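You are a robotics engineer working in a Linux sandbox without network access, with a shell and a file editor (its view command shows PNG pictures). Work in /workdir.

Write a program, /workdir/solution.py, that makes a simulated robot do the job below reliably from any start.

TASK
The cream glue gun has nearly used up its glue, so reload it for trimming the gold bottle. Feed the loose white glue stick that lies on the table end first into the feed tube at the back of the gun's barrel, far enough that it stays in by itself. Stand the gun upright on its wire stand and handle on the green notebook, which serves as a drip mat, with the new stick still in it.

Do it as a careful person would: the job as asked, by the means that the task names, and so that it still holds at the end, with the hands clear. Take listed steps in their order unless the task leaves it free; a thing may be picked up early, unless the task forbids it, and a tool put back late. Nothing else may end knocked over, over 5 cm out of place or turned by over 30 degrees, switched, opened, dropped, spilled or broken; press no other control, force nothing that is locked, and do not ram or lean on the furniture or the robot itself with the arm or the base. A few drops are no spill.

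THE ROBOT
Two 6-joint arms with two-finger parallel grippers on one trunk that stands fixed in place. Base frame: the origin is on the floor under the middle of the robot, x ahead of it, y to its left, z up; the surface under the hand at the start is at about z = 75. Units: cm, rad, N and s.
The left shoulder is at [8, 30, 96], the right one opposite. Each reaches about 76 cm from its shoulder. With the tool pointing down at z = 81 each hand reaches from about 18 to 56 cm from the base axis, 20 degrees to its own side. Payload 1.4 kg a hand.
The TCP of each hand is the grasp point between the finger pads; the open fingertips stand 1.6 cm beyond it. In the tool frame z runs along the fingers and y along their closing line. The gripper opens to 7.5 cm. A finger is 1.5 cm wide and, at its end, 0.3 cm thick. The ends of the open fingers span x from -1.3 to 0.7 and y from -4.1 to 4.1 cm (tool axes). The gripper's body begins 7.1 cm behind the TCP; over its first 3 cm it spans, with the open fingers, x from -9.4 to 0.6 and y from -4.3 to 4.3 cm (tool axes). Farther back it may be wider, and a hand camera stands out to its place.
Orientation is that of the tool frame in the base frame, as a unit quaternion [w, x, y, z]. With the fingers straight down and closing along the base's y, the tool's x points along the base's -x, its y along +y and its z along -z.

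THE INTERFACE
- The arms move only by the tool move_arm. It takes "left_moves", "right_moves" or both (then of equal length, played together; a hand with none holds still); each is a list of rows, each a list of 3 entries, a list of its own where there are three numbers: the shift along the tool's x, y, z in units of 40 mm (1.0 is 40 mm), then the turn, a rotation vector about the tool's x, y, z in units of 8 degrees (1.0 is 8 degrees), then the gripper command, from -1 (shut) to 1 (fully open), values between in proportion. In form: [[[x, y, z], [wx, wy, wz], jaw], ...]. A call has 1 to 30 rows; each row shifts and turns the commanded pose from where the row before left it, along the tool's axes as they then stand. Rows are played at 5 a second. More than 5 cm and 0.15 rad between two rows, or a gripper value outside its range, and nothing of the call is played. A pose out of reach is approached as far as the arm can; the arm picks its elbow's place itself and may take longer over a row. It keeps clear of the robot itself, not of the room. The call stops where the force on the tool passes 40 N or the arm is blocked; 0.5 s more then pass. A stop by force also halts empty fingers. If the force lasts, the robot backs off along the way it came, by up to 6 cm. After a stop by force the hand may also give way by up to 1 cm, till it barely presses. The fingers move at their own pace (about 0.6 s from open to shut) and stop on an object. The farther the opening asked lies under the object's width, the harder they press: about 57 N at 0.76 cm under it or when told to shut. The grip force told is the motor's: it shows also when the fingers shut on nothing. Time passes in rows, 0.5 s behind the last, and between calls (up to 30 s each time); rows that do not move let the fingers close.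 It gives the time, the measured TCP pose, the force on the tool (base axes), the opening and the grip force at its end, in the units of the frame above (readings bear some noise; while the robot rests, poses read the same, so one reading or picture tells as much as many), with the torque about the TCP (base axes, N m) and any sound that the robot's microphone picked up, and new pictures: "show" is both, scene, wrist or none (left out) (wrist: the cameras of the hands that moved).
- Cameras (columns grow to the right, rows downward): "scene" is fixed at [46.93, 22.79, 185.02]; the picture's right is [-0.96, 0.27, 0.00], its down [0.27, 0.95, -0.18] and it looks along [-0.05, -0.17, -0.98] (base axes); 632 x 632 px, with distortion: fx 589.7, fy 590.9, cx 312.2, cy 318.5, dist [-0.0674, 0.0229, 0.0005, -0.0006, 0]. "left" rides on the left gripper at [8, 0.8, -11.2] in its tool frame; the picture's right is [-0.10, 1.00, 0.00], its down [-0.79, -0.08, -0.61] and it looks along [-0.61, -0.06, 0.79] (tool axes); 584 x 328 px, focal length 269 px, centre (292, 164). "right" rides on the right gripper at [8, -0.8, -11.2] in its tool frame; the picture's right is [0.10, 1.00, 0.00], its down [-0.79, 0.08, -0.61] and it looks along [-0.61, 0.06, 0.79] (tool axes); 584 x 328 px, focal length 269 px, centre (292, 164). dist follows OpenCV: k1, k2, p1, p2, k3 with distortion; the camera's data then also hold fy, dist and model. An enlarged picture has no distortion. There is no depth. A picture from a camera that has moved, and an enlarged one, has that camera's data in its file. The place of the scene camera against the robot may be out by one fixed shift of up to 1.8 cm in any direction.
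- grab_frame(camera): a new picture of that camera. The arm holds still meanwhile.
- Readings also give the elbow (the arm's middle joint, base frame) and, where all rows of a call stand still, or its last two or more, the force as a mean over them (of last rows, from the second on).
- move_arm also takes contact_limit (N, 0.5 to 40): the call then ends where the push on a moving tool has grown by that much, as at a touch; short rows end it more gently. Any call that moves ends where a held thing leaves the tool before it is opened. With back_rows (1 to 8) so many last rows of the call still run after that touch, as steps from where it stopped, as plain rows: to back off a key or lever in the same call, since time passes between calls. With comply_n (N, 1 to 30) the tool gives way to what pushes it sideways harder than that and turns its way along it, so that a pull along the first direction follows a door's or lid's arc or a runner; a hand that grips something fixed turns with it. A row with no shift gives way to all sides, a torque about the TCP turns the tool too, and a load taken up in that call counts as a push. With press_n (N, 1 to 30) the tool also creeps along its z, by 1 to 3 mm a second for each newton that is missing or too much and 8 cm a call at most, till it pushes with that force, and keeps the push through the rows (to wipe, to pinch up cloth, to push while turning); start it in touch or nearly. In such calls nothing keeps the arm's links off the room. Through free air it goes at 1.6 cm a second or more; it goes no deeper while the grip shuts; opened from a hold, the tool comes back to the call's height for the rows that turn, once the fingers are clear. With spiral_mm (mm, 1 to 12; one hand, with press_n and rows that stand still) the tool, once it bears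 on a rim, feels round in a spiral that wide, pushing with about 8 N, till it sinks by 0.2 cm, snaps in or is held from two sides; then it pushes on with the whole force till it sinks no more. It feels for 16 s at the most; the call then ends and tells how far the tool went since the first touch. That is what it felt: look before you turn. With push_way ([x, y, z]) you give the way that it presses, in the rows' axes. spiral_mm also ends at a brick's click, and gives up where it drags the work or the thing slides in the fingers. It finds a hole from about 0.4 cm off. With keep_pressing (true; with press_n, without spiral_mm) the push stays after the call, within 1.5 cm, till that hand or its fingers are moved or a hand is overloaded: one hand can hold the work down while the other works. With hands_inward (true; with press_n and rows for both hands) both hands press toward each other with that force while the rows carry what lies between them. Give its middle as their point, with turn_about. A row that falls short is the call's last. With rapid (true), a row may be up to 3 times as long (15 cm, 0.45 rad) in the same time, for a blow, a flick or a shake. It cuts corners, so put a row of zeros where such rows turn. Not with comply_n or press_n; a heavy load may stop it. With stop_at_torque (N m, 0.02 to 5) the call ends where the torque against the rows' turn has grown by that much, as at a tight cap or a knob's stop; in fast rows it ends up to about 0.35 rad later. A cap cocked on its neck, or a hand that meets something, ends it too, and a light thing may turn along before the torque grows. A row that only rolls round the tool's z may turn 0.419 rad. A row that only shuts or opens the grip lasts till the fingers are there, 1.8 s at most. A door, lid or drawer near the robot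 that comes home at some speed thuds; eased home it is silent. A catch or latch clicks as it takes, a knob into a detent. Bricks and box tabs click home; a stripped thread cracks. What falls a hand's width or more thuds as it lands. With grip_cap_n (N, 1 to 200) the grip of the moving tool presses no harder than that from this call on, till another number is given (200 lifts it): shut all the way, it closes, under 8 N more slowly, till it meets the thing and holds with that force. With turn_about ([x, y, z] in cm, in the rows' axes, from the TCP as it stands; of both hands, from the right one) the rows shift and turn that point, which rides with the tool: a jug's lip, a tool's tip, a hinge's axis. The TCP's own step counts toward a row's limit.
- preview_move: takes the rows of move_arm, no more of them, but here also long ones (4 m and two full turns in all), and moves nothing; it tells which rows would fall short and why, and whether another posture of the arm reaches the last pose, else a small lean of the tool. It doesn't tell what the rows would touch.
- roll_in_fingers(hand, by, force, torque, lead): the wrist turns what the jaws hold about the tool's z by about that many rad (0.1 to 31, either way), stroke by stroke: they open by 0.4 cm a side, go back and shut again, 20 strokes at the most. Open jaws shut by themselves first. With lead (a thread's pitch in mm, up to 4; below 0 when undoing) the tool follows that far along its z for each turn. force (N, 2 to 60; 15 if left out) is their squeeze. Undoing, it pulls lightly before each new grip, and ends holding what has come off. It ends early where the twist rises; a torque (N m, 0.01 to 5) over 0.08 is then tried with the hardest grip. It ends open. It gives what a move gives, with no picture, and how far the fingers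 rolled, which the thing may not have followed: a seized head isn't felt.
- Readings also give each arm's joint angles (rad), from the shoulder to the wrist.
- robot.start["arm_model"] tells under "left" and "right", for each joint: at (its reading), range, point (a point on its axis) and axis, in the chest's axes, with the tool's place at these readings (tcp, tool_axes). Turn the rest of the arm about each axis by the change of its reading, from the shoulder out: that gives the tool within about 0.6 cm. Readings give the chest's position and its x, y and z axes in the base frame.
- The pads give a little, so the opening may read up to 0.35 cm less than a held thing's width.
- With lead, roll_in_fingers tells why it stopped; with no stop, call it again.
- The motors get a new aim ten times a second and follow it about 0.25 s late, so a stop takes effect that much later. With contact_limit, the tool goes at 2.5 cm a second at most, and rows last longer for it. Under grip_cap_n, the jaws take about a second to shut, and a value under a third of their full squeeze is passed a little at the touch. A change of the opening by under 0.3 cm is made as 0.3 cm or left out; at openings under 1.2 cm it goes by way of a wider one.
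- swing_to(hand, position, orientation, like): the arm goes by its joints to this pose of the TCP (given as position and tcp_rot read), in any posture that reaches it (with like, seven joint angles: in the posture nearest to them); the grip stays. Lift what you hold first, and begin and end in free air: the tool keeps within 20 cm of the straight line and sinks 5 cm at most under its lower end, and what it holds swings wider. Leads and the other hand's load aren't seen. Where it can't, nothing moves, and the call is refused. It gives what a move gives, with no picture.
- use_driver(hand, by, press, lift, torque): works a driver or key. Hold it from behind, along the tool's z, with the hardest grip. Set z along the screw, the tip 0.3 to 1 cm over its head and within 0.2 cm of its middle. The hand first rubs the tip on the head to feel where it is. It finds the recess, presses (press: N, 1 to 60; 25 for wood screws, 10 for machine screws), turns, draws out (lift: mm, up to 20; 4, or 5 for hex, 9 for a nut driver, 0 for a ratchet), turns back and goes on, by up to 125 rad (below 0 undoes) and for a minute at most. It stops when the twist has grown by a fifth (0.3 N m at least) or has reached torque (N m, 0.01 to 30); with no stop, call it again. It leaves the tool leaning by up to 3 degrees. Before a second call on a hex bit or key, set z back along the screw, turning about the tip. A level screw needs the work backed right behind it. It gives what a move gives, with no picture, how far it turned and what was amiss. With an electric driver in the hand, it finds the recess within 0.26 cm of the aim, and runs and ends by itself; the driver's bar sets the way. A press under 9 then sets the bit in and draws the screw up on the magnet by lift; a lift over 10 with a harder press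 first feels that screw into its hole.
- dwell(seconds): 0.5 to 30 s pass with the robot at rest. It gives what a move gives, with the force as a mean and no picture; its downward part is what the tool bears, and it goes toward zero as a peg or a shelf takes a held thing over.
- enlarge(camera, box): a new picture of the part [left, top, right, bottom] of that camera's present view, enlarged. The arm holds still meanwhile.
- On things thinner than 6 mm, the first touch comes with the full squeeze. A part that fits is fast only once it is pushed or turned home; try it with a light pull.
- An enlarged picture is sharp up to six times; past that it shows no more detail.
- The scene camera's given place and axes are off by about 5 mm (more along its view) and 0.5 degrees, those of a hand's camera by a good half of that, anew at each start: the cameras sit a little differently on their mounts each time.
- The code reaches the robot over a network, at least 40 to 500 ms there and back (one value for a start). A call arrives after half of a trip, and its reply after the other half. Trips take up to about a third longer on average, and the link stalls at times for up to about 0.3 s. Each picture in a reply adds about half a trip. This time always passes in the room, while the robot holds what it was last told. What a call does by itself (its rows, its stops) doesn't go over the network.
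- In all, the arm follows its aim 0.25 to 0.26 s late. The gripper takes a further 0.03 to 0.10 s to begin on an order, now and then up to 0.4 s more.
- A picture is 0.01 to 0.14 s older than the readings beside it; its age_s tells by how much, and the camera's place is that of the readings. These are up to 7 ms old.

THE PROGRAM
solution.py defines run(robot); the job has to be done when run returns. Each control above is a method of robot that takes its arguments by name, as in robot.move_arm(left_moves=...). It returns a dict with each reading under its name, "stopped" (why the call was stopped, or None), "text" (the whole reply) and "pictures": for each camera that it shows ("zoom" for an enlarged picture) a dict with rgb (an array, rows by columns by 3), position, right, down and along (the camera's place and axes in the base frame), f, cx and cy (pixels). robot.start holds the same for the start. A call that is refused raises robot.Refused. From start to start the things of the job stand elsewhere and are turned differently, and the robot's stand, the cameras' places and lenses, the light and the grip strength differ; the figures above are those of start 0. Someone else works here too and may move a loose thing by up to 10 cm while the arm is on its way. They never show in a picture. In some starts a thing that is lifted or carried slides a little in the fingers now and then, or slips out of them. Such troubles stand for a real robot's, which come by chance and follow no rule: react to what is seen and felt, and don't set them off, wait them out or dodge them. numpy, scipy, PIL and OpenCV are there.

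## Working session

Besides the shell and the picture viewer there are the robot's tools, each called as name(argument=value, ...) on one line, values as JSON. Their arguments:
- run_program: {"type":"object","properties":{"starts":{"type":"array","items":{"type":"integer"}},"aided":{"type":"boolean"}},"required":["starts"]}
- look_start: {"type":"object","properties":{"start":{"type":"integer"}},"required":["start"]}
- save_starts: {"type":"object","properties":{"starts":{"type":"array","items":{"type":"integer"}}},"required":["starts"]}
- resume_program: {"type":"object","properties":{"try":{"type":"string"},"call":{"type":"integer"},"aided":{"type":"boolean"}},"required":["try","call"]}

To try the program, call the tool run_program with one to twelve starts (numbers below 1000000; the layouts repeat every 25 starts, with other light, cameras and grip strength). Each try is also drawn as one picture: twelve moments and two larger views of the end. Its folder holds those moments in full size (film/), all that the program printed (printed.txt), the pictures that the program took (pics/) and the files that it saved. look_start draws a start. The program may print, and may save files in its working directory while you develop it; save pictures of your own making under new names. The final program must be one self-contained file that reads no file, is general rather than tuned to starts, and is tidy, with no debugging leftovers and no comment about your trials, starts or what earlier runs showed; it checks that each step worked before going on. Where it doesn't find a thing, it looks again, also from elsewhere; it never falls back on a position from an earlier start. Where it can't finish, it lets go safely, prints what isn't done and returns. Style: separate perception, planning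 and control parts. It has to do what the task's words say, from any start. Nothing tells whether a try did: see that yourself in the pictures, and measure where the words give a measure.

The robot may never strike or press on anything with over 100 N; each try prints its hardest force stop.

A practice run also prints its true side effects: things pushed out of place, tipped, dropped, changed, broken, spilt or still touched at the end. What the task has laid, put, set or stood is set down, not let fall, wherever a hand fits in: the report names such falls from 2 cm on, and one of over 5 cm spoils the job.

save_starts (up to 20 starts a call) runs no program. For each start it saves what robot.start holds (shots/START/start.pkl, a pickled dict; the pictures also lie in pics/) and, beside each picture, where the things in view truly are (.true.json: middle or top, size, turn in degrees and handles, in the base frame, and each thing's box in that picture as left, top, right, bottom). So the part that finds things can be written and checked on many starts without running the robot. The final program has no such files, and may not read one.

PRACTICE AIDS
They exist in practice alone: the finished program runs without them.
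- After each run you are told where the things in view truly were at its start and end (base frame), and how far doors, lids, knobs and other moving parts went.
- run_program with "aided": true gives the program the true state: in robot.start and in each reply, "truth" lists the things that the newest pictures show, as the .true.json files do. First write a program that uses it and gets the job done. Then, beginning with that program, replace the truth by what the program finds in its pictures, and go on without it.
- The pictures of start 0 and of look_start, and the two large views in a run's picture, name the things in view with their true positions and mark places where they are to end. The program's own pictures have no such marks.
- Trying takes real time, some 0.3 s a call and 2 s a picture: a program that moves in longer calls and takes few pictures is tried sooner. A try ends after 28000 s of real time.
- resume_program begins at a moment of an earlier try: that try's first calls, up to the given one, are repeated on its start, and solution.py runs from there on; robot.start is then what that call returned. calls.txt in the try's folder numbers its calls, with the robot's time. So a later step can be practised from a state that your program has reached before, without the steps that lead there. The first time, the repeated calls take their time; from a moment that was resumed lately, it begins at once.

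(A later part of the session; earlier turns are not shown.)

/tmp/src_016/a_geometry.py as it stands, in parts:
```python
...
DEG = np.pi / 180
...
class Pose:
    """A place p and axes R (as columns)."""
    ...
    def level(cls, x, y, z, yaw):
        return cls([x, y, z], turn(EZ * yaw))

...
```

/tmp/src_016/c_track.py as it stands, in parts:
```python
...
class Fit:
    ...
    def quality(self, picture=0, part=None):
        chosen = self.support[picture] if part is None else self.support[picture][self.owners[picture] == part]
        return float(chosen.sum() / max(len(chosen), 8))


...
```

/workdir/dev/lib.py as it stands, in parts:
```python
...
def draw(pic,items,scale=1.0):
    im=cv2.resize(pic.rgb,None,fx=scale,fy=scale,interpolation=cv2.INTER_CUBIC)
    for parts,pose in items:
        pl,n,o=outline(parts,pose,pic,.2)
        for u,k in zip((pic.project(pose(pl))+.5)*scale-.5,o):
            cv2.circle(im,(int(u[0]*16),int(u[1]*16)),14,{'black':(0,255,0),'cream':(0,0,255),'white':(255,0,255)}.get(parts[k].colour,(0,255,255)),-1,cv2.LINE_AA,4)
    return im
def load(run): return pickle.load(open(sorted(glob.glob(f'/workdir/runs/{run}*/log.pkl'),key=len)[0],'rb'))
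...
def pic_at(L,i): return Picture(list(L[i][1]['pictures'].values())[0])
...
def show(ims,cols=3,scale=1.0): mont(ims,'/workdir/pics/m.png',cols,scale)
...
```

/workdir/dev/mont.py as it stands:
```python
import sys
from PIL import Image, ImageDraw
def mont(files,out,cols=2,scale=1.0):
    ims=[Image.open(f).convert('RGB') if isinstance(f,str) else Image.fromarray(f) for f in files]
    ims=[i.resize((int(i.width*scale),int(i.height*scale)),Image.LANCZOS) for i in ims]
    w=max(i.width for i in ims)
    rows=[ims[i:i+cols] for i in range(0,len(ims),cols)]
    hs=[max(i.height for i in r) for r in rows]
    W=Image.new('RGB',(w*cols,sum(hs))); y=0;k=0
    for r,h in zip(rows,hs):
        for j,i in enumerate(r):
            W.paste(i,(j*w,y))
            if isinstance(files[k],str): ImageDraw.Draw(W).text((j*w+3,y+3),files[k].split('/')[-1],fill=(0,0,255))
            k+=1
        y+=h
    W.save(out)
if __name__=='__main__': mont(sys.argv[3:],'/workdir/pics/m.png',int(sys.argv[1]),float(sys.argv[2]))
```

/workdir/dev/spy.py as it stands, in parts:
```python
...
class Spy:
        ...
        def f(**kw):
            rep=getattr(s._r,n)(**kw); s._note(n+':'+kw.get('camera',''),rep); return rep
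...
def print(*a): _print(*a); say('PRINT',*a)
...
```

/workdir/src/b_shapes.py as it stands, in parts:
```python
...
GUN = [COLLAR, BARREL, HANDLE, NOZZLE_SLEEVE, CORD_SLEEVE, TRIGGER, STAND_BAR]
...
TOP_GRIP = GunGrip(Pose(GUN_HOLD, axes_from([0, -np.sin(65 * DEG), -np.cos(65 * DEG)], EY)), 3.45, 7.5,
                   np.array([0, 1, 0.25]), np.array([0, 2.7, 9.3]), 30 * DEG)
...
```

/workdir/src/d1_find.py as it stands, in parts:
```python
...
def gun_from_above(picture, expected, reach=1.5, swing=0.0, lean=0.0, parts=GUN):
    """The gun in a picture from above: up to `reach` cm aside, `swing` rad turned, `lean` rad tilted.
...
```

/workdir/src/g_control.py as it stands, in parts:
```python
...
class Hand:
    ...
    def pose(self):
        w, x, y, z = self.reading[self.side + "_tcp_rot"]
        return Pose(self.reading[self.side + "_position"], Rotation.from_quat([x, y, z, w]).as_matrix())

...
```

```bash
cd /workdir; cat src/c_track.py src/f_plan.py
```

```text
# ======================================================================================
# Perception: pictures, colours, and fitting a shape's outline
# ======================================================================================

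class Picture:
    """A camera picture with the place and lens that took it."""

    def __init__(self, data):
        self.rgb = np.asarray(data["rgb"])
        axes = np.column_stack([data["right"], data["down"], data["along"]])
        self.pose = Pose(data["position"], Rotation.from_matrix(axes).as_matrix())
        self.focal = np.array([data["f"], data.get("fy") or data["f"]], float)
        self.centre = np.array([data["cx"], data["cy"]], float) - 0.5
        self.dist = np.array(data["dist"], float) if data.get("dist") is not None else None
        self.size = np.array(self.rgb.shape[1::-1])

    def moved(self, motion):
        """The same picture, as if taken from a place moved by this much."""
        twin = copy(self)
        twin.pose = motion @ self.pose
        return twin

    def project(self, points):
        local = (np.asarray(points, float) - self.pose.p) @ self.pose.R
        depth = np.maximum(local[..., 2], 0.5)
        x, y = local[..., 0] / depth, local[..., 1] / depth
        if self.dist is not None:
            k1, k2, p1, p2, k3 = self.dist
            r2 = np.minimum(x * x + y * y, 2.0)
            gain = 1 + r2 * (k1 + r2 * (k2 + r2 * k3))
            x, y = (x * gain + 2 * p1 * x * y + p2 * (r2 + 2 * x * x),
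                    y * gain + p1 * (r2 + 2 * y * y) + 2 * p2 * x * y)
        return np.stack([x, y], axis=-1) * self.focal + self.centre

    def scale(self, points):
        """Pixels to the cm at these points."""
        return self.focal[0] / np.maximum((points - self.pose.p) @ self.pose.R[:, 2], 0.5)

    def shows(self, pixels, border=2):
        return ((pixels >= border) & (pixels <= self.size - 1 - border)).all(axis=-1)


def sample(image, pixels, outside=None):
    """The image's values at these pixels; beyond its border the nearest ones, or `outside`."""
    flat = np.asarray(pixels, np.float32).reshape(-1, 2)
    count, width = len(flat), 1024
    grid = np.zeros((count // width + 1, width, 2), np.float32)
    grid.reshape(-1, 2)[:count] = np.clip(flat, -9, 9999)
    mode = cv2.BORDER_REPLICATE if outside is None else cv2.BORDER_CONSTANT
    values = cv2.remap(image, grid, None, cv2.INTER_LINEAR, borderMode=mode, borderValue=outside or 0)
    return values.reshape(-1, *image.shape[2:])[:count].reshape(*pixels.shape[:-1], *image.shape[2:])


def ramp(value, low, high):
    return np.clip((value - low) / (high - low), 0, 1)


def tones(rgb):
    """Log brightness, green against red, and blue against red."""
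    logs = np.log(np.asarray(rgb, np.float32) + 12)
    return np.stack([logs.mean(axis=-1), logs[..., 1] - logs[..., 0], logs[..., 2] - logs[..., 0]], axis=-1)


def greenness(tone):
    return ramp(np.minimum(tone[..., 1], tone[..., 1] - tone[..., 2]), 0.1, 0.22)


def outline(parts, pose, picture, spacing):
    """Points on the visible outline of each part: own place, outward normal in the picture, part."""
    eye = pose.inverse()(picture.pose.p)
    places, normals, owners = [], [], []
    for index, part in enumerate(parts):
        world = pose(part.points)
        if part.colour is None or ((world - picture.pose.p) @ picture.pose.R[:, 2]).min() < 1.0:
            continue
        pixels = picture.project(world)
        first = cv2.convexHull(pixels.astype(np.float32), returnPoints=False)[:, 0]
        second = np.roll(first, -1)
        sides = pixels[second] - pixels[first]
        lengths = np.linalg.norm(sides, axis=1) / picture.scale(world[first]) + 1e-9
        ends = np.cumsum(lengths)
        step = spacing * (0.5 if part.colour in ("black", "white") else 1.0)
        marks = np.arange(step / 2, ends[-1], step)
        side = np.searchsorted(ends, marks)
        share = (1 - (ends[side] - marks) / lengths[side])[:, None]
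        place = part.points[first[side]] * (1 - share) + part.points[second[side]] * share
        normal = unit(sides[side][:, ::-1] * [1, -1])
        normal *= np.sign(np.sum(normal * (pixels[first[side]] - pixels.mean(axis=0)), axis=1))[:, None]
        keep = picture.shows(picture.project(pose(place)))
        for other in parts:
            if other is not part and keep.any():
                alike = other.colour == part.colour
                probe = place[keep] + unit(place[keep] - eye) * (30.0 if alike else -0.4)
                keep[keep] = ~other.hides(eye, probe, 0.1 if alike else 0.0)
        places.append(place[keep])
        normals.append(normal[keep])
        owners.append(np.full(keep.sum(), index))
    if not places:
        return np.zeros((0, 3)), np.zeros((0, 2)), np.zeros(0, int)
    return np.vstack(places), np.vstack(normals), np.concatenate(owners)


def edge_likeness(colours, far_in, inner, outer, far_out):
    """How much four tones in a row look like the rim of a part of this colour."""
    near, far = outer - inner, far_out - far_in
    rise, fall = np.minimum(near, far), -np.maximum(near, far)
    black_rim = ramp(rise[..., 0], 0.05, 0.6) * ramp(inner[..., 0], np.log(125), np.log(85))
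    on_wood = ramp(fall[..., 1], 0.02, 0.2)
    on_green = greenness(outer) * (1 - greenness(inner))
    on_cream = 0.9 * ramp(fall[..., 2], 0.01, 0.08) * (colours == "white")
    on_lighter = 0.9 * ramp(rise[..., 0], 0.02, 0.2) * ramp(rise[..., 1], 0.3, 0.2)
    on_darker = 0.6 * ramp(fall[..., 0], 0.05, 0.5)
    pale_rim = np.max([on_wood, on_green, on_cream, on_lighter, on_darker], axis=0)
    pale_rim = pale_rim * ramp(inner[..., 0], np.log(55), np.log(80)) * (1 - greenness(far_in))
    green_rim = greenness(inner) * (1 - greenness(outer))
    return np.select([colours == "black", colours == "green"], [black_rim, green_rim], pale_rim)


class Outline:
    """A shape's expected outline in one picture."""

    def __init__(self, parts, pose, picture, spacing):
        self.picture = picture
        self.places, self.normals, self.owners = outline(parts, pose, picture, spacing)
        self.pixels = picture.project(pose(self.places))
        self.scale = picture.scale(pose(self.places))
        self.colours = np.array([part.colour for part in parts])[self.owners, None]
        self.across = (self.normals * self.scale[:, None])[:, None]


def steps_along(directions, reaches, step):
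    """A grid of shifts along these directions, each as far as its reach to either side."""
    marks = [np.arange(-round(reach / step), round(reach / step) + 1) * step for reach in reaches]
    return np.stack(np.meshgrid(*marks), axis=-1).reshape(-1, len(marks)) @ np.array(directions)


def slide_outline(parts, pose, picture, shifts, step):
    """The pose shifted by that one of `shifts` (`step` cm apart) at which the outline meets most edges."""
    rim = Outline(parts, pose, picture, max(2 * step, 0.3))
    if len(rim.places) < 8:
        return pose
    scale = np.median(rim.scale)
    image = tones(cv2.GaussianBlur(picture.rgb.astype(np.float32), (0, 0), max(0.7, 0.5 * step * scale)))
    spots = picture.project(pose(rim.places)[:, None] + shifts)
    gap = max(step, 1.5 / scale)
    likeness = edge_likeness(rim.colours, *(sample(image, spots + k * gap * rim.across) for k in (-1.5, -1, 1, 1.5)))
    far = np.sum(shifts ** 2, axis=1)
    score = (likeness * picture.shows(spots)).mean(axis=0) * (1 - 0.2 * far / far.max())
    return pose.shifted(shifts[score.argmax()])


class EdgeProbes(Outline):
    """Short lines across a shape's expected outline, with how much each spot looks like its edge."""

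    STEPS = 20

    def __init__(self, parts, pose, picture, reach, spacing=0.3):
        super().__init__(parts, pose, picture, spacing)
        self.offsets = np.linspace(-reach, reach, 2 * self.STEPS + 1)
        self.strength = np.zeros((len(self.places), len(self.offsets)))
        if len(self.places):
            self._measure(reach / self.STEPS, spacing)

    def _measure(self, step, spacing):
        typical = np.median(self.scale)
        blur = max(0.7, 0.6 * step * typical)
        image = cv2.GaussianBlur(self.picture.rgb.astype(np.float32), (0, 0), blur)
        along = self.across[..., ::-1] * [1, -1]
        spots = self.pixels[:, None] + self.offsets[None, :, None] * self.across
        gap = 1.6 * np.hypot(blur, 0.8) / typical

        def colour_at(shift):
            return np.mean([sample(image, spots + shift * gap * self.across + k * spacing * along)
                            for k in (-0.15, 0.0, 0.15)], axis=0)

        likeness = edge_likeness(self.colours, *(tones(colour_at(shift)) for shift in (-2.2, -1, 1, 2.2)))
        steepness = np.linalg.norm(colour_at(1 / 3) - colour_at(-1 / 3), axis=-1)
        span = 2 * int(1.5 * gap / step) + 1
        crest = (steepness / (ndimage.maximum_filter1d(steepness, max(span, 3), axis=1) + 1e-6)) ** 3
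        self.strength = likeness * crest * self.picture.shows(spots)

    def expected(self, pose):
        """Where on each line the outline lies for this pose (cm, outward)."""
        moved = self.picture.project(pose(self.places)) - self.pixels
        return np.sum(moved * self.normals, axis=-1) / self.scale

    def pull(self, pose, window):
        """For each line: where the edge nearest to the outline lies, and how sure that is."""
        nearness = np.exp(-0.5 * ((self.offsets - self.expected(pose)[:, None]) / window) ** 2)
        weighted = self.strength * nearness
        best = self.offsets[weighted.argmax(axis=1)]
        step = self.offsets[1] - self.offsets[0]
        width = np.maximum(2.5 * step, 3.0 / self.scale)[:, None]
        mass = self.strength ** 2 * (np.abs(self.offsets - best[:, None]) <= width) + 1e-12
        return (mass * self.offsets).sum(axis=1) / mass.sum(axis=1), weighted.max(axis=1)


@dataclass
class Fit:
    pose: Pose
    support: list       # for each picture: how well each outline point lies on an edge
    owners: list        # for each picture: the part that each outline point belongs to

    def quality(self, picture=0, part=None):
        chosen = self.support[picture] if part is None else self.support[picture][self.owners[picture] == part]
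        return float(chosen.sum() / max(len(chosen), 8))


def fit_outline(parts, pose, pictures, freedom, reaches, about=(0, 0, 0), prior=None):
    """Move a shape until its outline lies on the edges in the pictures.

    `freedom` tells how far it may be from `prior` (from its first pose if there is none): shifts
    along its own axes, then turns round them about the point `about`. `reaches` are the widths
    of the search, round by round.
    """
    about = np.asarray(about, float)
    prior = prior or pose
    stiffness = np.diag(1 / np.maximum(freedom, 1e-5) ** 2)

    def nudged(base, twist):
        return base @ Pose(twist[:3]).turned(twist[3:], about + twist[:3])

    for reach in reaches:
        probes = [EdgeProbes(parts, pose, picture, reach) for picture in pictures]
        for window in np.array([0.6, 0.45, 0.35, 0.25, 0.25]) * reach:
            away = prior.inverse() @ pose
            matrix = stiffness.copy()
            vector = -stiffness @ np.concatenate([away(about) - about, turn_vector(away.R)])
            for probe in probes:
                if not len(probe.places):
                    continue
                now = probe.expected(pose)
                slopes = np.column_stack([(probe.expected(nudged(pose, 1e-4 * e)) - now) / 1e-4
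                                          for e in np.eye(6)])
                found, sure = probe.pull(pose, window)
                weights = (sure / (0.03 + window)) ** 2
                matrix += slopes.T @ (slopes * weights[:, None])
                vector += slopes.T @ (weights * (found - now))
            pose = nudged(pose, np.linalg.solve(matrix, vector))
    support = [probe.pull(pose, 0.3 * reaches[-1])[1] if len(probe.places) else np.zeros(0) for probe in probes]
    return Fit(pose, support, [probe.owners for probe in probes])


# ======================================================================================
# Planning: grasps and places
# ======================================================================================

def best(options, what):
    """The choice with the highest score among (score, choice) pairs."""
    if not options:
        raise Trouble(f"{what} is out of reach")
    return max(options, key=lambda option: option[0])[1]


def lookout(arm, place):
    """Poses high over the table: 0 is well out of the scene camera's way, the others look at the table."""
    x, y = arm.points[0, :2]
    ahead, outward = ((26, 14), (32, -2), (38, -18), (42, 2))[place]
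    tool = Pose([x + ahead, y + np.sign(y) * outward, TABLE_Z + 29.5], axes_from(-EZ, -EX))
    return arm.in_reach(tool.turned(-EY * (0.8 if place else 0.3)))


def held_stick(lean):
    """The stick in the tool's axes, with the fingers leaning toward its tip."""
    along = np.array([np.cos(lean), 0, np.sin(lean)])
    return Pose([0, 0, 1.1], np.column_stack([EY, along, np.cross(EY, along)]))


@dataclass
class StickGrasp:
    heading: float      # of the end that will go in
    roll: float
    held: Pose

    def tool(self, stick):
        yaw = self.heading + wrapped(stick.yaw - self.heading, np.pi)
        return Pose(stick.p, turn(EZ * yaw) @ turn(EY * self.roll)) @ self.held.inverse()


def plan_stick_grasp(arm, stick, gun, obstacles, opening):
    """A grasp across the stick's middle that leaves one end free and in the hand camera's view."""
    hand = np.vstack([gripper_points(opening), CAMERA_POINTS])
    options = []
    for end, roll, lean in product((0, np.pi), range(-24, 25, 6), (28, 20, 12)):
        grasp = StickGrasp(stick.yaw + end, roll * DEG, held_stick(lean * DEG))
        tool = grasp.tool(stick)
        reach = arm.margin(tool.shifted(-EZ), tool.shifted(5 * EZ))
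        swept = gun.inverse()(np.vstack([tool(hand) + EZ * height for height in (0, 2, 4)]))
        room = min(part.clearance(swept) for part in obstacles)
        if reach > 0.03 and room > 0:
            options.append((6 * min(reach, 0.3) + 1.5 * min(room, 2.5) - 0.04 * abs(roll) + 0.06 * lean
                            - 0.03 * tool(arm.wrist_in_tool)[0], grasp))
    return best(options, "the glue stick")


def feed_pose(tube, held, roll, tip):
    """The tool with the stick along the bore and its tip at this place (tube axes)."""
    return tube @ Pose(np.asarray(tip) - STICK_TIP, turn(EY * roll)) @ held.inverse()


def feed_rolls(arm, tube, held):
    """Rolls of the feeding hand round the bore at which its camera looks on from the side, with the joints' room."""
    for roll in np.array([-75, -65, -55, 55, 65, 75]) * DEG:
        reach = arm.margin(*(feed_pose(tube, held, roll, EY * depth) for depth in (-3, 7)))
        if reach > 0.1:
            yield reach, roll


def plan_feed_roll(arm, tube, held):
    options = []
    for reach, roll in feed_rolls(arm, tube, held):
        toward_robot = (tube.R @ turn(EY * roll))[0, 2] < 0
        options.append((min(reach, 0.4) + toward_robot - 0.2 * abs(abs(roll) - 65 * DEG), roll))
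    return best(options, "the feed tube")


def plan_gun_swing(arm, gun, grip):
    """How far askew the hand has to come to reach the gun."""
    options = []
    for swing in np.linspace(-grip.most_swing, grip.most_swing, 31):
        reach = arm.margin((gun @ grip.tool).turned(EZ * swing))
        if reach > 0.08:
            options.append((min(reach, 0.3) - 0.8 * abs(swing), swing))
    return best(options, "the glue gun")


def ease(arm, gun, grip):
    """The room that the joints have for taking or leaving the gun there; more than 0.3 rad is no better."""
    tool = gun @ grip.tool
    return min(arm.margin(tool, tool.shifted(4 * EZ)), 0.3)


def places_at(spots, posture):
    return [Pose.level(*spot, yaw) @ posture for spot in spots for yaw in np.arange(0, 360, 10) * DEG]


def turn_cost(gun, place):
    """Each turn of the gun drags its cord about."""
    return 0.06 * abs(wrapped(place.yaw - gun.yaw))


def plan_righting(arm, other_arm, gun, spots):
    """The next move for a fallen gun: the arm, its grip, and the place where the gun is put.

    `arm` stands it up if it can. Otherwise either arm first lays it where that can be done.
    """
    righting = side_grip(gun, BARE_BARREL, -10 * DEG, 15 * DEG)
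    if ease(arm, gun, righting) > 0.15:
        takes, then, posture = [(arm, righting)], TOP_GRIP, STANDING
    else:
        grips = [side_grip(gun, stretch, lean * DEG, roll * DEG)
                 for stretch, lean, roll in product((BARE_BARREL, BARE_HANDLE), (10, 25, 40), (0, -15, 15))]
        takes, then, posture = product((arm, other_arm), grips), righting, FALLEN[int(gun.R[2, 0] < 0)]
    places = [(ease(arm, place, then), place) for place in places_at(spots, posture)]
    options = []
    for taker, grip in takes:
        taking = ease(taker, gun, grip)
        for going_on, place in places if taking > 0.1 else []:
            room = min(taking, ease(taker, place, grip))
            if room > 0.1:
                options.append((room + max(going_on, 0) - turn_cost(gun, place), (taker, grip, place)))
    return best(options, "the fallen glue gun")


def ease_of_feeding(arm, gun):
    """The room that the joints have for feeding a stick into the gun where it stands."""
    return max((reach for reach, _ in feed_rolls(arm, gun @ TUBE, held_stick(28 * DEG))), default=0.0)


def plan_feed_place(holding_arm, feeding_arm, gun, spots):
    """Where to stand the gun so that it can be held and fed."""
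    rooms = [(min(ease(holding_arm, place, TOP_GRIP), ease_of_feeding(feeding_arm, place)), place)
             for place in places_at(spots, STANDING)]
    return best([(room - turn_cost(gun, place), place) for room, place in rooms if room > 0.1], "the feed tube")


def room_on_book(book, points):
    """How far inside the notebook's edge the outermost of these points lies."""
    return (BOOK_HALF - np.abs(book.inverse()(np.atleast_2d(points))[:, :2])).min()


def plan_stand(arm, book, heading):
    """Where the gun is to stand: feet well on the notebook, nozzle over it, the hand on the robot's side."""
    options = []
    for yaw, middle in product(np.arange(0, 360, 4) * DEG, (1.6, 2.4, 3.2, 3.9)):
        gun = book @ Pose.level(0, 0, 0, yaw) @ Pose(-EY * middle)
        feet, nozzle = room_on_book(book, gun(FEET)), room_on_book(book, gun(NOZZLE))
        if feet < 1.0 or gun.R[0, 1] > -0.3:
            continue
        tool = gun @ TOP_GRIP.tool
        reach = arm.margin(tool.shifted(-2 * EZ), tool.shifted(9 * EZ).turned(-0.2 * gun.R[:, 0]))
        if reach > 0.03:
            options.append((min(feet, 2.2) + 0.7 * min(nozzle, 1.3) + 6 * min(reach, 0.3)
                            - 0.2 * abs(wrapped(gun.yaw - heading)), gun))
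    return best(options, "the notebook")
```

```bash
cd /workdir; cat src/e_arm.py src/g_control.py; cat dev/mk.sh dev/lib.py dev/sub.py; cat dev/faults.py dev/plan1.py
```

```text
# ======================================================================================
# Planning: what an arm can reach
# ======================================================================================

class ArmModel:
    """Kinematics of one arm: base yaw, three pitch joints, wrist yaw and roll."""

    LEAST_BEND = 0.25

    def __init__(self, model, chest):
        used = np.linalg.norm(model["axis"], axis=1) > 0.5
        self.rest = np.array(model["at"])[used]
        self.limits = np.array(model["range"])[used]
        self.points = chest(np.array(model["point"])[used])
        self.axes = unit(np.array(model["axis"])[used]) @ chest.R.T
        self.tool = chest @ Pose(model["tcp"], Rotation.from_matrix(np.array(model["tool_axes"]).T).as_matrix())
        wrist = self.points[5] + self.axes[5] * ((self.points[4] - self.points[5]) @ self.axes[5])
        self.wrist_in_tool = self.tool.inverse()(wrist)
        ahead = np.cross(self.axes[1], EZ)
        self.rest_bearing = np.arctan2(ahead[1], ahead[0])
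        flat = np.array([[(p - self.points[0]) @ ahead, p[2]] for p in (*self.points[1:4], wrist)])
        links = np.diff(flat, axis=0)
        self.shoulder = flat[0]
        self.lengths = np.linalg.norm(links, axis=1)
        self.rest_slopes = np.arctan2(links[:, 0], links[:, 1])
        self.rest_slopes[1:] %= 2 * np.pi
        straight = self.rest[2] - (self.rest_slopes[1] - self.rest_slopes[0])
        self.limits[2, 0] = straight + self.LEAST_BEND

    def forward(self, joints):
        """The tool's pose, and a point and the direction of each joint's axis."""
        motion, points, axes = Pose([0, 0, 0]), [], []
        for point, axis, change in zip(self.points, self.axes, joints - self.rest):
            points.append(motion(point))
            axes.append(motion.R @ axis)
            motion = motion @ Pose([0, 0, 0]).turned(axis * change, point)
        return motion @ self.tool, np.array(points), np.array(axes)

    def inverse(self, pose):
        """The joint angles for this pose; for one too far off, those of the stretched arm."""
        wrist, pointing = pose(self.wrist_in_tool), pose.R[:, 2]
        out = (wrist - self.points[0]) * [1, 1, 0]
        last_slope = np.pi - np.arctan2(pointing @ unit(out), -pointing[2])
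        span = (np.array([np.linalg.norm(out), wrist[2]]) - self.shoulder
                - self.lengths[2] * np.array([np.sin(last_slope), np.cos(last_slope)]))
        upper, lower = self.lengths[:2]
        bend = np.arccos(np.clip((span @ span - upper ** 2 - lower ** 2) / (2 * upper * lower), -1, 1))
        slope = np.arctan2(*span) - np.arctan2(lower * np.sin(bend), upper + lower * np.cos(bend))
        joints = self.rest.copy()
        joints[0] += (np.arctan2(out[1], out[0]) - self.rest_bearing) * self.axes[0, 2]
        joints[1:4] += np.diff(np.array([slope, slope + bend, last_slope]) - self.rest_slopes, prepend=0)
        for joint, column in ((4, 2), (5, 0)):
            reached, _, axes = self.forward(joints)
            axis, have, want = axes[joint], reached.R[:, column], pose.R[:, column]
            joints[joint] += np.arctan2(np.cross(have, want) @ axis, have @ want - (have @ axis) * (want @ axis))
        return joints

    def margin(self, *poses):
        """The least room that any joint has left at these poses (below 0: out of reach)."""
        joints = np.array([self.inverse(pose) for pose in poses])
        return min((joints - self.limits[:, 0]).min(), (self.limits[:, 1] - joints).min())

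    def limited(self, joints):
        return np.clip(joints, self.limits[:, 0], self.limits[:, 1])

    def in_reach(self, pose):
        """This pose, drawn toward the shoulder or pushed away from it as far as the joints need."""
        inward = unit((self.points[0] - pose(self.wrist_in_tool)) * [1, 1, 0])
        options = [pose.shifted(inward * shift) for shift in sorted(np.arange(-10, 25, 0.5), key=abs)]
        return next((option for option in options if self.margin(option) > 0.1), pose)

    def jacobian(self, joints, point):
        """How a point that rides with the tool, and the tool's axes, move with each joint."""
        _, points, axes = self.forward(joints)
        return np.vstack([np.cross(axes, point - points).T, axes.T])

    def route(self, start, goal):
        """Poses from start to goal: the straight way if that is in reach, else the way by the joints."""
        shares = np.linspace(0, 1, 13)[1:]
        straight = [start.toward(goal, share) for share in shares]
        steps = np.diff([self.inverse(pose) for pose in [start] + straight], axis=0)
        if self.margin(*straight) > min(0.02, self.margin(start, goal) - 0.01) and np.abs(steps).max() < 0.6:
            return [goal]
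        first, last = self.inverse(start), self.inverse(goal)
        return [self.forward(first + share * (last - first))[0] for share in shares[:-1]] + [goal]


# ======================================================================================
# Control: hands and cameras
# ======================================================================================

class Hand:
    """One arm, moved to poses in the base frame."""

    FULL_GAP = 7.5
    STIFFNESS = np.array([8000.0, 8000, 8000, 1000, 1000, 1000])       # of the joints, N cm a rad
    FRICTION_PLAY = np.array([3.0, 12.0, 7.0, 7.0, 7.0, 4.5]) / 1000   # lead that a joint needs to move

    def __init__(self, robot, side):
        self.robot, self.side = robot, side
        self.reading = robot.start
        chest = Pose(robot.start["chest position"], np.array(robot.start["chest axes"]).T)
        self.model = ArmModel(robot.start["arm_model"][side], chest)
        self.aim = self.pose
        self.last_way = np.zeros(6)     # which way each joint was last told to turn
        self.opening = self.gap if robot.start[side + "_grip_force"] < 5 else 0.0

    @property
    def pose(self):
        w, x, y, z = self.reading[self.side + "_tcp_rot"]
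        return Pose(self.reading[self.side + "_position"], Rotation.from_quat([x, y, z, w]).as_matrix())

    @property
    def gap(self):
        return self.reading[self.side + "_finger_gap"]

    @property
    def holding(self):
        return self.opening == 0 and self.gap > 0.5

    @property
    def push(self):
        """The force that the joints' springs put on the tool, friction included."""
        joints = self.model.inverse(self.pose)
        torques = self.STIFFNESS * (self.model.inverse(self.aim) - joints)
        return np.linalg.lstsq(self.model.jacobian(joints, self.pose.p).T, torques, rcond=None)[0][:3]

    def rows(self, aims):
        """The rows of move_arm that lead from the present aim through these."""
        jaw = float(np.clip(2 * self.opening / self.FULL_GAP - 1, -1, 1))
        changes = [a.inverse() @ b for a, b in zip([self.aim] + aims, aims)]
        return [[(c.p / 4).tolist(), (turn_vector(c.R) / (8 * DEG)).tolist(), jaw] for c in changes]

    def note(self, reading, aim):
        """Take in the reply to a move toward `aim`; after a stop the arm aims at where it is."""
        self.reading = reading
        change = self.model.inverse(aim) - self.model.inverse(self.aim)
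        self.last_way = np.where(np.abs(change) > 0.002, np.sign(change), self.last_way)
        played = not reading["stopped"] and "out of reach" not in reading["text"]
        self.aim = aim if played else self.pose
        return played

    def follow(self, poses, step=2.5, rest=0, helper=None):
        """Command the tool through these poses, `step` cm a row. Tells whether all rows were played.

        `helper` is the other hand with a pose that it is to go to meanwhile.
        """
        aims = []
        for pose in poses:
            start = aims[-1] if aims else self.aim
            count = max(1, int(np.ceil(max(start.distance(pose) / step, start.angle(pose) / min(0.13, 0.05 * step)))))
            aims += [start.toward(pose, (i + 1) / count) for i in range(count)]
        ways = {self: aims}
        if helper is not None:
            other, goal = helper
            ways[other] = [other.aim.toward(goal, (i + 1) / len(aims)) for i in range(len(aims))]
        for first in range(0, len(aims) + rest, 30):
            legs = {hand: (way + way[-1:] * rest)[first:first + 30] for hand, way in ways.items()}
            reading = self.robot.move_arm(**{hand.side + "_moves": hand.rows(leg) for hand, leg in legs.items()})
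            if not all([hand.note(reading, leg[-1]) for hand, leg in legs.items()]):
                return False
        return True

    def move(self, goal, step=2.5, rest=0):
        return self.follow(self.model.route(self.aim, goal), step, rest)

    def rise(self, height, step=2.5):
        return height <= 0 or self.move(self.model.in_reach(self.aim.shifted(EZ * height)), step)

    def park(self, place=0):
        """Go up, clear of what stands on the table, and then to a lookout."""
        self.rise(TABLE_Z + 21 - self.pose.p[2])
        self.move(lookout(self.model, place))

    def set_opening(self, opening):
        self.opening = opening
        return self.follow([self.aim], rest=2)

    def nudge(self, goal):
        """One step toward a near pose, with the lead that the joints' friction takes."""
        joints = self.model.inverse(self.pose)
        change, lead = self.model.inverse(goal) - joints, self.model.inverse(self.aim) - joints
        way = np.sign(change) * (np.abs(change) > 0.002)
        lead += change + 0.8 * self.FRICTION_PLAY * way * (way != self.last_way)
        return self.follow([self.model.forward(self.model.limited(joints + lead))[0]], 1.0)

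    def settle(self, goal, tolerance=0.2, tries=4):
        """Work off what friction and load leave between the tool and its goal."""
        for _ in range(tries):
            if goal.distance(self.pose) < tolerance and goal.angle(self.pose) < 1.5 * DEG:
                return
            self.nudge(goal)

    def pressing(self, aim, force, point=(0, 0, 0)):
        """`aim` with the joints led on by as much as it takes to put this force on `point` (tool axes)."""
        joints = self.model.inverse(aim)
        lead = self.model.jacobian(joints, aim(point))[:3].T @ force / self.STIFFNESS
        return self.model.forward(self.model.limited(joints + lead))[0]

    def press(self, aim, force, point=(0, 0, 0), helper=None):
        return self.follow([self.pressing(aim, force, point)], 0.35, rest=1, helper=helper)

    def trimmed(self, shift, point, way):
        """The aim with `point` shifted; across `way` only by the joints that slide in a stroke along it."""
        joints = self.model.inverse(self.aim)
        slopes = self.model.jacobian(joints, self.aim(point))
        rates = np.abs(np.linalg.lstsq(slopes, [*way, 0, 0, 0], rcond=None)[0])
        ease = np.minimum(1.5 * rates / self.FRICTION_PLAY, 1) ** 2 / np.linalg.norm(slopes[:3], axis=0).clip(15)
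        eased, ahead = slopes[:3] * ease, way * (shift @ way)
        change = ease * np.linalg.solve(eased.T @ eased + 0.01 * np.eye(6), eased.T @ (shift - ahead))
        return self.model.forward(joints + change)[0].shifted(ahead)

    def stroke(self, aim, way, run_up=1.5):
        """Draw back and come to `aim` along `way` with the joints sliding.

        Friction then leaves the tool about the same distance off its aim each time.
        """
        joints = self.model.inverse(aim.shifted(-run_up * way))
        slack = np.clip(2 * (joints - self.model.inverse(aim)), -2 * self.FRICTION_PLAY, 2 * self.FRICTION_PLAY)
        drawn = self.model.forward(joints + slack)[0]
        return self.follow([drawn, drawn] + [aim.shifted(-back * way) for back in np.linspace(run_up, 0, 7)], 1.5)


class Cameras:
    """Takes pictures, whole or enlarged round given points."""

    def __init__(self, robot, hands):
        self.robot = robot
        self.hands = {hand.side: hand for hand in hands}
        self.lenses = {name: self.whole(name) for name in ("scene", *self.hands)}
        self.mounts = {side: hand.pose.inverse() @ self.lenses[side].pose for side, hand in self.hands.items()}

    def whole(self, name):
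        return Picture(self.robot.grab_frame(camera=name)["pictures"][name])

    def viewpoints(self):
        """Names of cameras to look with, one after the other; the free hands move in between."""
        yield "scene"
        free = [hand for hand in self.hands.values() if not hand.holding]
        for place in (0, 1):
            for hand in free:
                hand.park(place)
            yield "scene"
        for hand in free:
            for place in (1, 2, 3):
                hand.park(place)
                yield hand.side
            hand.park()

    def close_up(self, name, points, border):
        """An enlarged picture that shows these points with `border` cm round them."""
        lens = self.lenses[name]
        if name in self.hands:
            lens.pose = self.hands[name].pose @ self.mounts[name]
        points = np.atleast_2d(points)
        pixels, room = lens.project(points), border * lens.scale(points)[:, None]
        low = np.clip((pixels - room).min(axis=0), 0, lens.size)
        high = np.clip((pixels + room).max(axis=0), 0, lens.size)
        size = lens.size * np.clip(((high - low) / lens.size).max(), 1 / 6, 1)
        corner = np.clip((low + high - size) / 2, 0, lens.size - size)
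        box = [int(round(v)) for v in (*corner, *(corner + size))]
        return Picture(self.robot.enlarge(camera=name, box=box)["pictures"]["zoom"])


#!/bin/bash
cd /workdir; cat src/*.py dev/spy.py "$@" > solution.py; echo "run=_wrap(run)" >> solution.py; python3 -c "import solution"
import glob,pickle,sys,json,time
sys.path.insert(0,'/workdir/dev')
exec(compile(''.join(open(f).read() for f in sorted(glob.glob('/workdir/src/*.py'))),'/workdir/solution_all.py','exec'))
from mont import mont
np.set_printoptions(precision=2,suppress=True,linewidth=200)
def draw(pic,items,scale=1.0):
    im=cv2.resize(pic.rgb,None,fx=scale,fy=scale,interpolation=cv2.INTER_CUBIC)
    for parts,pose in items:
        pl,n,o=outline(parts,pose,pic,.2)
        for u,k in zip((pic.project(pose(pl))+.5)*scale-.5,o):
            cv2.circle(im,(int(u[0]*16),int(u[1]*16)),14,{'black':(0,255,0),'cream':(0,0,255),'white':(255,0,255)}.get(parts[k].colour,(0,255,255)),-1,cv2.LINE_AA,4)
    return im
def load(run): return pickle.load(open(sorted(glob.glob(f'/workdir/runs/{run}*/log.pkl'),key=len)[0],'rb'))
def tr(rep,name):
    for t in rep.get('truth') or []:
        if t['name']==name: return t
def say(*a): print(*a)
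def pose_at(L,i,side):
    r=[x for n,x in L[:i+1] if side+'_position' in x][-1]; w,x,y,z=r[side+'_tcp_rot']
    return Pose(r[side+'_position'],Rotation.from_quat([x,y,z,w]).as_matrix())
def pic_at(L,i): return Picture(list(L[i][1]['pictures'].values())[0])
def models(st):
    chest=Pose(st["chest position"],np.array(st["chest axes"]).T); return [ArmModel(st['arm_model'][s],chest) for s in('left','right')]
def show(ims,cols=3,scale=1.0): mont(ims,'/workdir/pics/m.png',cols,scale)
def tdepth(): return None
def gt(): return None
def true_gun(r):
    g,tb,ws=(tr(r,k) for k in('glue gun','glue gun feed tube','wire stand'))
    if not(g and tb and ws): return None
    W=np.array([g['centre'],g['handles'][0],tb['top'],ws['pivot'],ws['handles'][0]])
    M=np.array([[0,-7.3,81.4],[0,-13.4,79.2],[0,-6.2,84.9],[0,-.6,78.7],[0,-.9,75.2]])-[0,-9.63,75]
    R=Rotation.align_vectors(W-W.mean(0),M-M.mean(0))[0].as_matrix()
    return Pose(W.mean(0)-R@M.mean(0),R)
def lines(run,key):
    import re
    d=sorted(glob.glob(f'/workdir/runs/{run}*'),key=len)[0]
    return [(int(re.match(r'\[(\d+)\]',l).group(1)),l.strip()) for l in open(d+'/log.txt') if key in l]
def tg(L,i):
    while true_gun(L[i][1]) is None: i-=1
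    return true_gun(L[i][1])
def sub(f,a,b):
    f='/workdir/src/'+f; s=open(f).read()
    if b in s and a not in s: print('already',f); return
    assert s.count(a)==1,(f,a,s.count(a)); open(f,'w').write(s.replace(a,b))

# ---- development only: inject faults to exercise the recovery ----
BOOKS=[(54.6,34.2),(55.2,37.8),(45.8,27.0),(47.3,25.0),(65.1,27.7),(42.1,24.2),(60.3,31.1),(47.5,31.4),(56.6,24.5),(58.6,32.6),(56,29),(58.3,33.6)]
def once(cls,name,fn):
    old=getattr(cls,name)
    def new(self,*a,**k):
        setattr(cls,name,old); say('FAULT',name); return fn(self,old,*a,**k)
    setattr(cls,name,new)
def drop(hand): hand.set_opening(min(hand.gap+2.5,7.5)); hand.set_opening(0)
def f_mid(share,h):
    def fn(s,old,place):
        tool=s.tool_for(place); a=s.hand.aim
        s.hand.move(s.hand.model.in_reach(Pose([*a.p[:2],tool.p[2]+22],a.R)),2)
        s.hand.move(s.hand.model.in_reach(s.hand.aim.toward(tool.shifted(22*EZ),share)),2)
        s.hand.move(s.hand.aim.shifted((h-22)*EZ),2); drop(s.hand); s.check_hold()
    once(GunHand,'carry_to',fn)
def topple(s,way):
    s.hand.rise(8,2); s.hand.move(s.hand.aim.turned(s.gun.R[:,1]*way*0.45)); drop(s.hand); s.check_hold()
def f_topple(way): once(GunHand,'lift',lambda s,old:topple(s,way))
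def f_topple_first(way): once(GunHand,'take',lambda s,old,*a:(old(s,*a),topple(s,way)))
def f_stick_way():
    def fn(s,old,*a,**k): drop(s.hand); return old(s,*a,**k)
    once(FeedGauge,'measure',fn)
def f_stick_lift(): once(StickHand,'line_up',lambda s,old,*a:(drop(s.hand),old(s,*a))[1])
def f_stick_mouth(): once(StickHand,'enter',lambda s,old:(drop(s.hand),old(s))[1])
def f_short(d):
    def fn(s,old,*a):
        s.FEED_DEPTH=d; old(s,*a); del s.FEED_DEPTH
    once(StickHand,'push',fn)
def f_book(*d):
    def fn(s,old):
        once(Eyes,'find_book',lambda e,o:o(e).shifted([*d,0])); return old(s)
    once(Job,'stand_gun',fn)
def f_gun(*d): once(Eyes,'find_gun',lambda e,o:o(e).shifted([*d,0]))
def f_slide(when,along,pitch):
    def fn(s,old,*a,**k):
        g=s if when=='first' else s.gauge
        g.held=g.held@Pose(EY*along,turn(EX*pitch*DEG)); return old(s,*a,**k)
    once(FeedGauge,'measure',fn) if when=='first' else once(StickHand,'enter',fn)
def run(robot):
    b=TRUTH['notebook']['centre']; k=int(np.argmin([np.hypot(b[0]-x,b[1]-y) for x,y in BOOKS]))
    _print('fault',PLAN[k]); exec(PLAN[k]); Job(robot).run()
PLAN={0:'f_mid(.5,22)',1:'f_topple(1)',2:'f_mid(1,9)',3:'f_topple_first(-1)',4:'f_short(2.0);f_book(6,-5)',5:'f_stick_way()',6:'f_topple(1)',7:'f_stick_mouth()',8:'f_gun(6,3);f_slide("first",1.2,12)',9:'f_gun(-2,-8);f_slide("late",0.6,6)',10:'f_topple(-1)',11:'f_mid(.9,22)'}
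```

```bash
cd /workdir; cat dev/spy.py; ls runs/018_start51; grep -v "^.*gauge" runs/018_start51/log.txt | cut -c1-200 | head -70
```

```text
# ---- development only: log every reply ----
import pickle as _pk, traceback as _tb
np.set_printoptions(precision=2,suppress=True,linewidth=200)
LOG=[]; TAG=['']; TRUTH={}; LINES=[]
def say(*a): LINES.append(f'[{len(LOG)-1}] '+' '.join(str(round(float(x),2)) if isinstance(x,(float,np.floating)) else str(x) for x in a))
class Spy:
    def __init__(s,r):
        s._r=r; s.start=r.start; s.Refused=r.Refused; s._note('start',r.start)
    def _note(s,n,rep):
        LOG.append((TAG[0] or n,rep)); TAG[0]=''
        for t in rep.get('truth') or []: TRUTH[t['name']]=t
        if rep.get('stopped'): say('STOPPED',rep['stopped'])
        for l in rep.get('text','').split('\n'):
            if 'out of reach' in l or 'sound' in l or 'heard' in l: say('TEXT',l)
    def __getattr__(s,n):
        def f(**kw):
            rep=getattr(s._r,n)(**kw); s._note(n+':'+kw.get('camera',''),rep); return rep
        return f
_note0=Hand.note
def _note(self,reading,aim):
    ok=_note0(self,reading,aim); LOG[-1][1]['_aim_'+self.side]=(self.aim.p,self.aim.R); return ok
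Hand.note=_note
def tdepth():
    s=TRUTH.get('glue stick'); tb=TRUTH.get('glue gun feed tube')
    if not s or not tb: return None
    if s['centre'][2]<0: return 9.99
    return float(9-np.linalg.norm(np.array(s['centre'])-np.array(tb['top'])))
_print=print
def print(*a): _print(*a); say('PRINT',*a)
def gt():
    t=TRUTH.get('glue gun'); return t and (t['centre'],t['yaw']+90,t['tilt'])
def tag(t): TAG[0]=t
def _wrap(fn):
    def run(robot):
        try: fn(Spy(robot))
        except Exception: print(_tb.format_exc()[-900:])
        finally:
            _pk.dump(LOG,open('log.pkl','wb')); open('log.txt','w').write('\n'.join(LINES)+'\n')
    return run
calls.txt
film
film.png
log.pkl
log.txt
pics
printed.txt
solution.py
[5] gun_at 0.7 0.75
[7] stick_at scene 0.94 [ 43.51 -26.81  75.55] -0.72
[7] rod 0.45 1.0 [0. 0.]
[12] gun_ahead 0.55 [ 0.8  -1.38  0.48] [ 1.61 -0.59 -1.75]
[15] gun_ahead 0.6 [-0.1  -0.22 -0.26] [ 1.11 -0.4  -0.48]
[18] held_gun 0.78 [50.8  -7.14 81.39] -0.45 0.56 [-0.48  0.28] ([52.0, -7.3, 81.4], 0.0, 0)
[20] gripped 3.44
[21] held_gun 0.71 [50.89 -7.15 81.42] -0.38 0.99 [-0.93  0.34] ([52.1, -7.3, 81.4], 0.0, 1)
[23] stick_at scene 0.94 [ 43.51 -26.81  75.55] -0.71
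[23] rod 0.57 1.0 [0. 0.]
[27] stick_at right 0.71 [ 43.99 -30.48  75.03] -3.36
[27] rod 1.0 0.81 [1. 0.]
[30] stick_at right 0.98 [ 44.02 -32.9   75.07] -3.41
[30] rod 0.93 1.0 [0. 0.]
[34] stick_at right 0.99 [ 44.19 -32.79  74.79] -3.13
[34] rod 0.75 1.0 [0. 0.]
[34] down 0.04 -0.04 0.59
[42] tip [-5.   -1.11  0.27] [4.13 0.   4.45] [0.85 0.   0.52]
[46] tip [-0.25 -1.67 -0.17] 0.09
[49] tip [-0.04 -0.81  0.1 ] 0.26
[50] dab [ 0.03  0.03 -0.02]
[53] entered? [0.05 0.21 0.03] 0.25
[54] push 4.0 0.08 0.29 true 0.34 [0.05 0.29 0.03]
[55] push 6.0 0.15 0.44 true 0.47 [-0.04  0.52  0.03]
[56] push 8.0 0.18 0.62 true 0.61 [-0.11  0.78  0.06]
[57] push 10.0 0.44 1.06 true 1.06 [-0.19  1.3   0.03]
[58] push 11.81 0.61 1.66 true 1.73 [-0.33  1.98  0.07]
[59] push 12.78 0.92 2.58 true 2.59 [-0.48  2.93  0.02]
[62] push 12.2 0.67 3.29 true 3.25 [0.03 3.29 0.05]
[65] push 11.1 0.7 3.93 true 3.92 [-0.    3.93  0.03]
[71] held_gun 0.6 [52.68 -5.58 80.89] -1.22 15.36 [-4.11 14.61] ([52.2, -7.3, 81.4], 0.0, 1)
[72] stick_depth 0.09 9.2 3.97
[72] PRINT Trouble: the stick did not stay in the feed tube.
[81] gun_at 0.68 0.62
[83] stick_at scene 0.36 [57.98 34.73 75.55] 114.48
[84] stick_at scene 0.2 [ 50.39 -15.94  75.55] 161.49
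[85] stick_at scene 0.29 [ 79.61 -18.51  75.55] 76.48
[86] stick_at scene 0.73 [ 60.51 -46.34  75.55] 95.5
[86] rod 1.23 0.93 [0. 0.]
[90] gun_ahead 0.53 [ 0.79 -1.25  0.82] [-0.64 -1.46 -1.41]
[92] gun_ahead 0.48 [-0.05 -0.36 -0.27] [ 1.3   0.09 -0.63]
[95] held_gun 0.64 [50.93 -7.06 81.41] 0.07 0.62 [-0.61 -0.12] ([52.2, -7.3, 81.4], 0.0, 0)
[97] gripped 3.51
[98] held_gun 0.69 [49.84 -6.29 81.  ] 6.61 19.11 [-10.32  15.67] ([52.3, -7.3, 81.4], 0.0, 1)
[100] held_gun 0.65 [49.14 -6.58 81.84] -2.21 13.04 [10.95 -6.88] ([50.5, -6.5, 82.5], -3.0, 14)
[102] held_gun 0.63 [50.42 -6.02 81.43] -1.85 0.49 [-0.42 -0.26] ([51.6, -6.3, 81.4], -2.0, 0)
[104] stick_at scene 0.58 [ 48.46 -16.12  75.55] -6.14
[104] rod 0.66 0.95 [0.   0.24]
[104] PRINT Trouble: the glue stick is out of reach.
[113] gun_at 0.69 0.59
[115] stick_at scene 0.24 [ 49.29 -16.24  75.55] 163.23
[116] stick_at scene 0.36 [57.98 34.73 75.55] 114.47
[117] stick_at scene 0.28 [ 78.94 -18.31  75.55] 76.29
[118] stick_at scene 0.74 [ 60.51 -46.34  75.55] 95.5
[118] rod 1.09 0.94 [0. 0.]
[122] gun_ahead 0.53 [ 0.81 -1.3   0.78] [-0.72 -1.62 -1.14]
[124] gun_ahead 0.5 [-0.11 -0.26 -0.23] [ 1.68  0.74 -1.36]
[127] held_gun 0.63 [50.43 -6.04 81.4 ] -1.89 0.55 [-0.54 -0.09] ([51.6, -6.3, 81.4], -2.0, 0)
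[129] gripped 3.49
[130] held_gun 0.57 [50.36 -6.03 81.42] -1.49 0.32 [-0.28 -0.17] ([51.6, -6.3, 81.4], -2.0, 1)
[132] stick_at scene 0.54 [ 48.39 -16.1   75.55] 174.39
[133] stick_at scene 0.36 [57.98 34.73 75.55] 114.49
[134] stick_at scene 0.28 [ 80.04 -18.79  75.55] 80.38
[135] stick_at scene 0.73 [ 60.5  -46.34  75.55] 95.48
[135] rod 1.44 0.93 [0. 0.]
[135] PRINT Trouble: the glue stick is out of reach.
[144] gun_at 0.69 0.59
[146] stick_at scene 0.23 [ 49.38 -16.21  75.55] 163.6
[147] stick_at scene 0.36 [57.98 34.73 75.55] 114.48
[148] stick_at scene 0.27 [ 79.   -18.32  75.55] 76.17
```

```bash
cd /workdir/dev; cat > t1.py <<'E'
from lib import *
L=load('018_start51')
pic=pic_at(L,71)
g0=Pose.level(50.89,-7.15-2.33,75,0)
parts=GUN+[TOP_GRIP.hand]
f1=gun_from_above(pic,g0,3.0,0,3.9*DEG,parts); f2=gun_from_above(pic,g0,4.0,8*DEG,12.1*DEG,parts)
for f in(f1,f2): print(f.quality(),f.pose.p,f.pose.tilt/DEG,[round(f.quality(part=k),2) for k in range(7)],[(f.owners[0]==k).sum() for k in range(7)])
show([pic.rgb,draw(pic,[(parts,f1.pose)]),draw(pic,[(parts,f2.pose)]),pic_at(L,86).rgb,pic_at(L,98).rgb,pic_at(L,82).rgb],3,.8)
E
python3 t1.py
```

```text
0.5084375286679228 [50.93 -9.39 75.02] 0.8562122377480924 [0.67, 0.08, 0.42, 0.0, 0.71, 0.0, 0.0] [np.int64(23), np.int64(8), np.int64(39), np.int64(0), np.int64(15), np.int64(0), np.int64(0)]
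0.5096250881166833 [50.91 -9.39 75.02] 0.9082818325551241 [0.68, 0.09, 0.42, 0.0, 0.72, 0.0, 0.0] [np.int64(23), np.int64(8), np.int64(39), np.int64(0), np.int64(15), np.int64(0), np.int64(0)]
```

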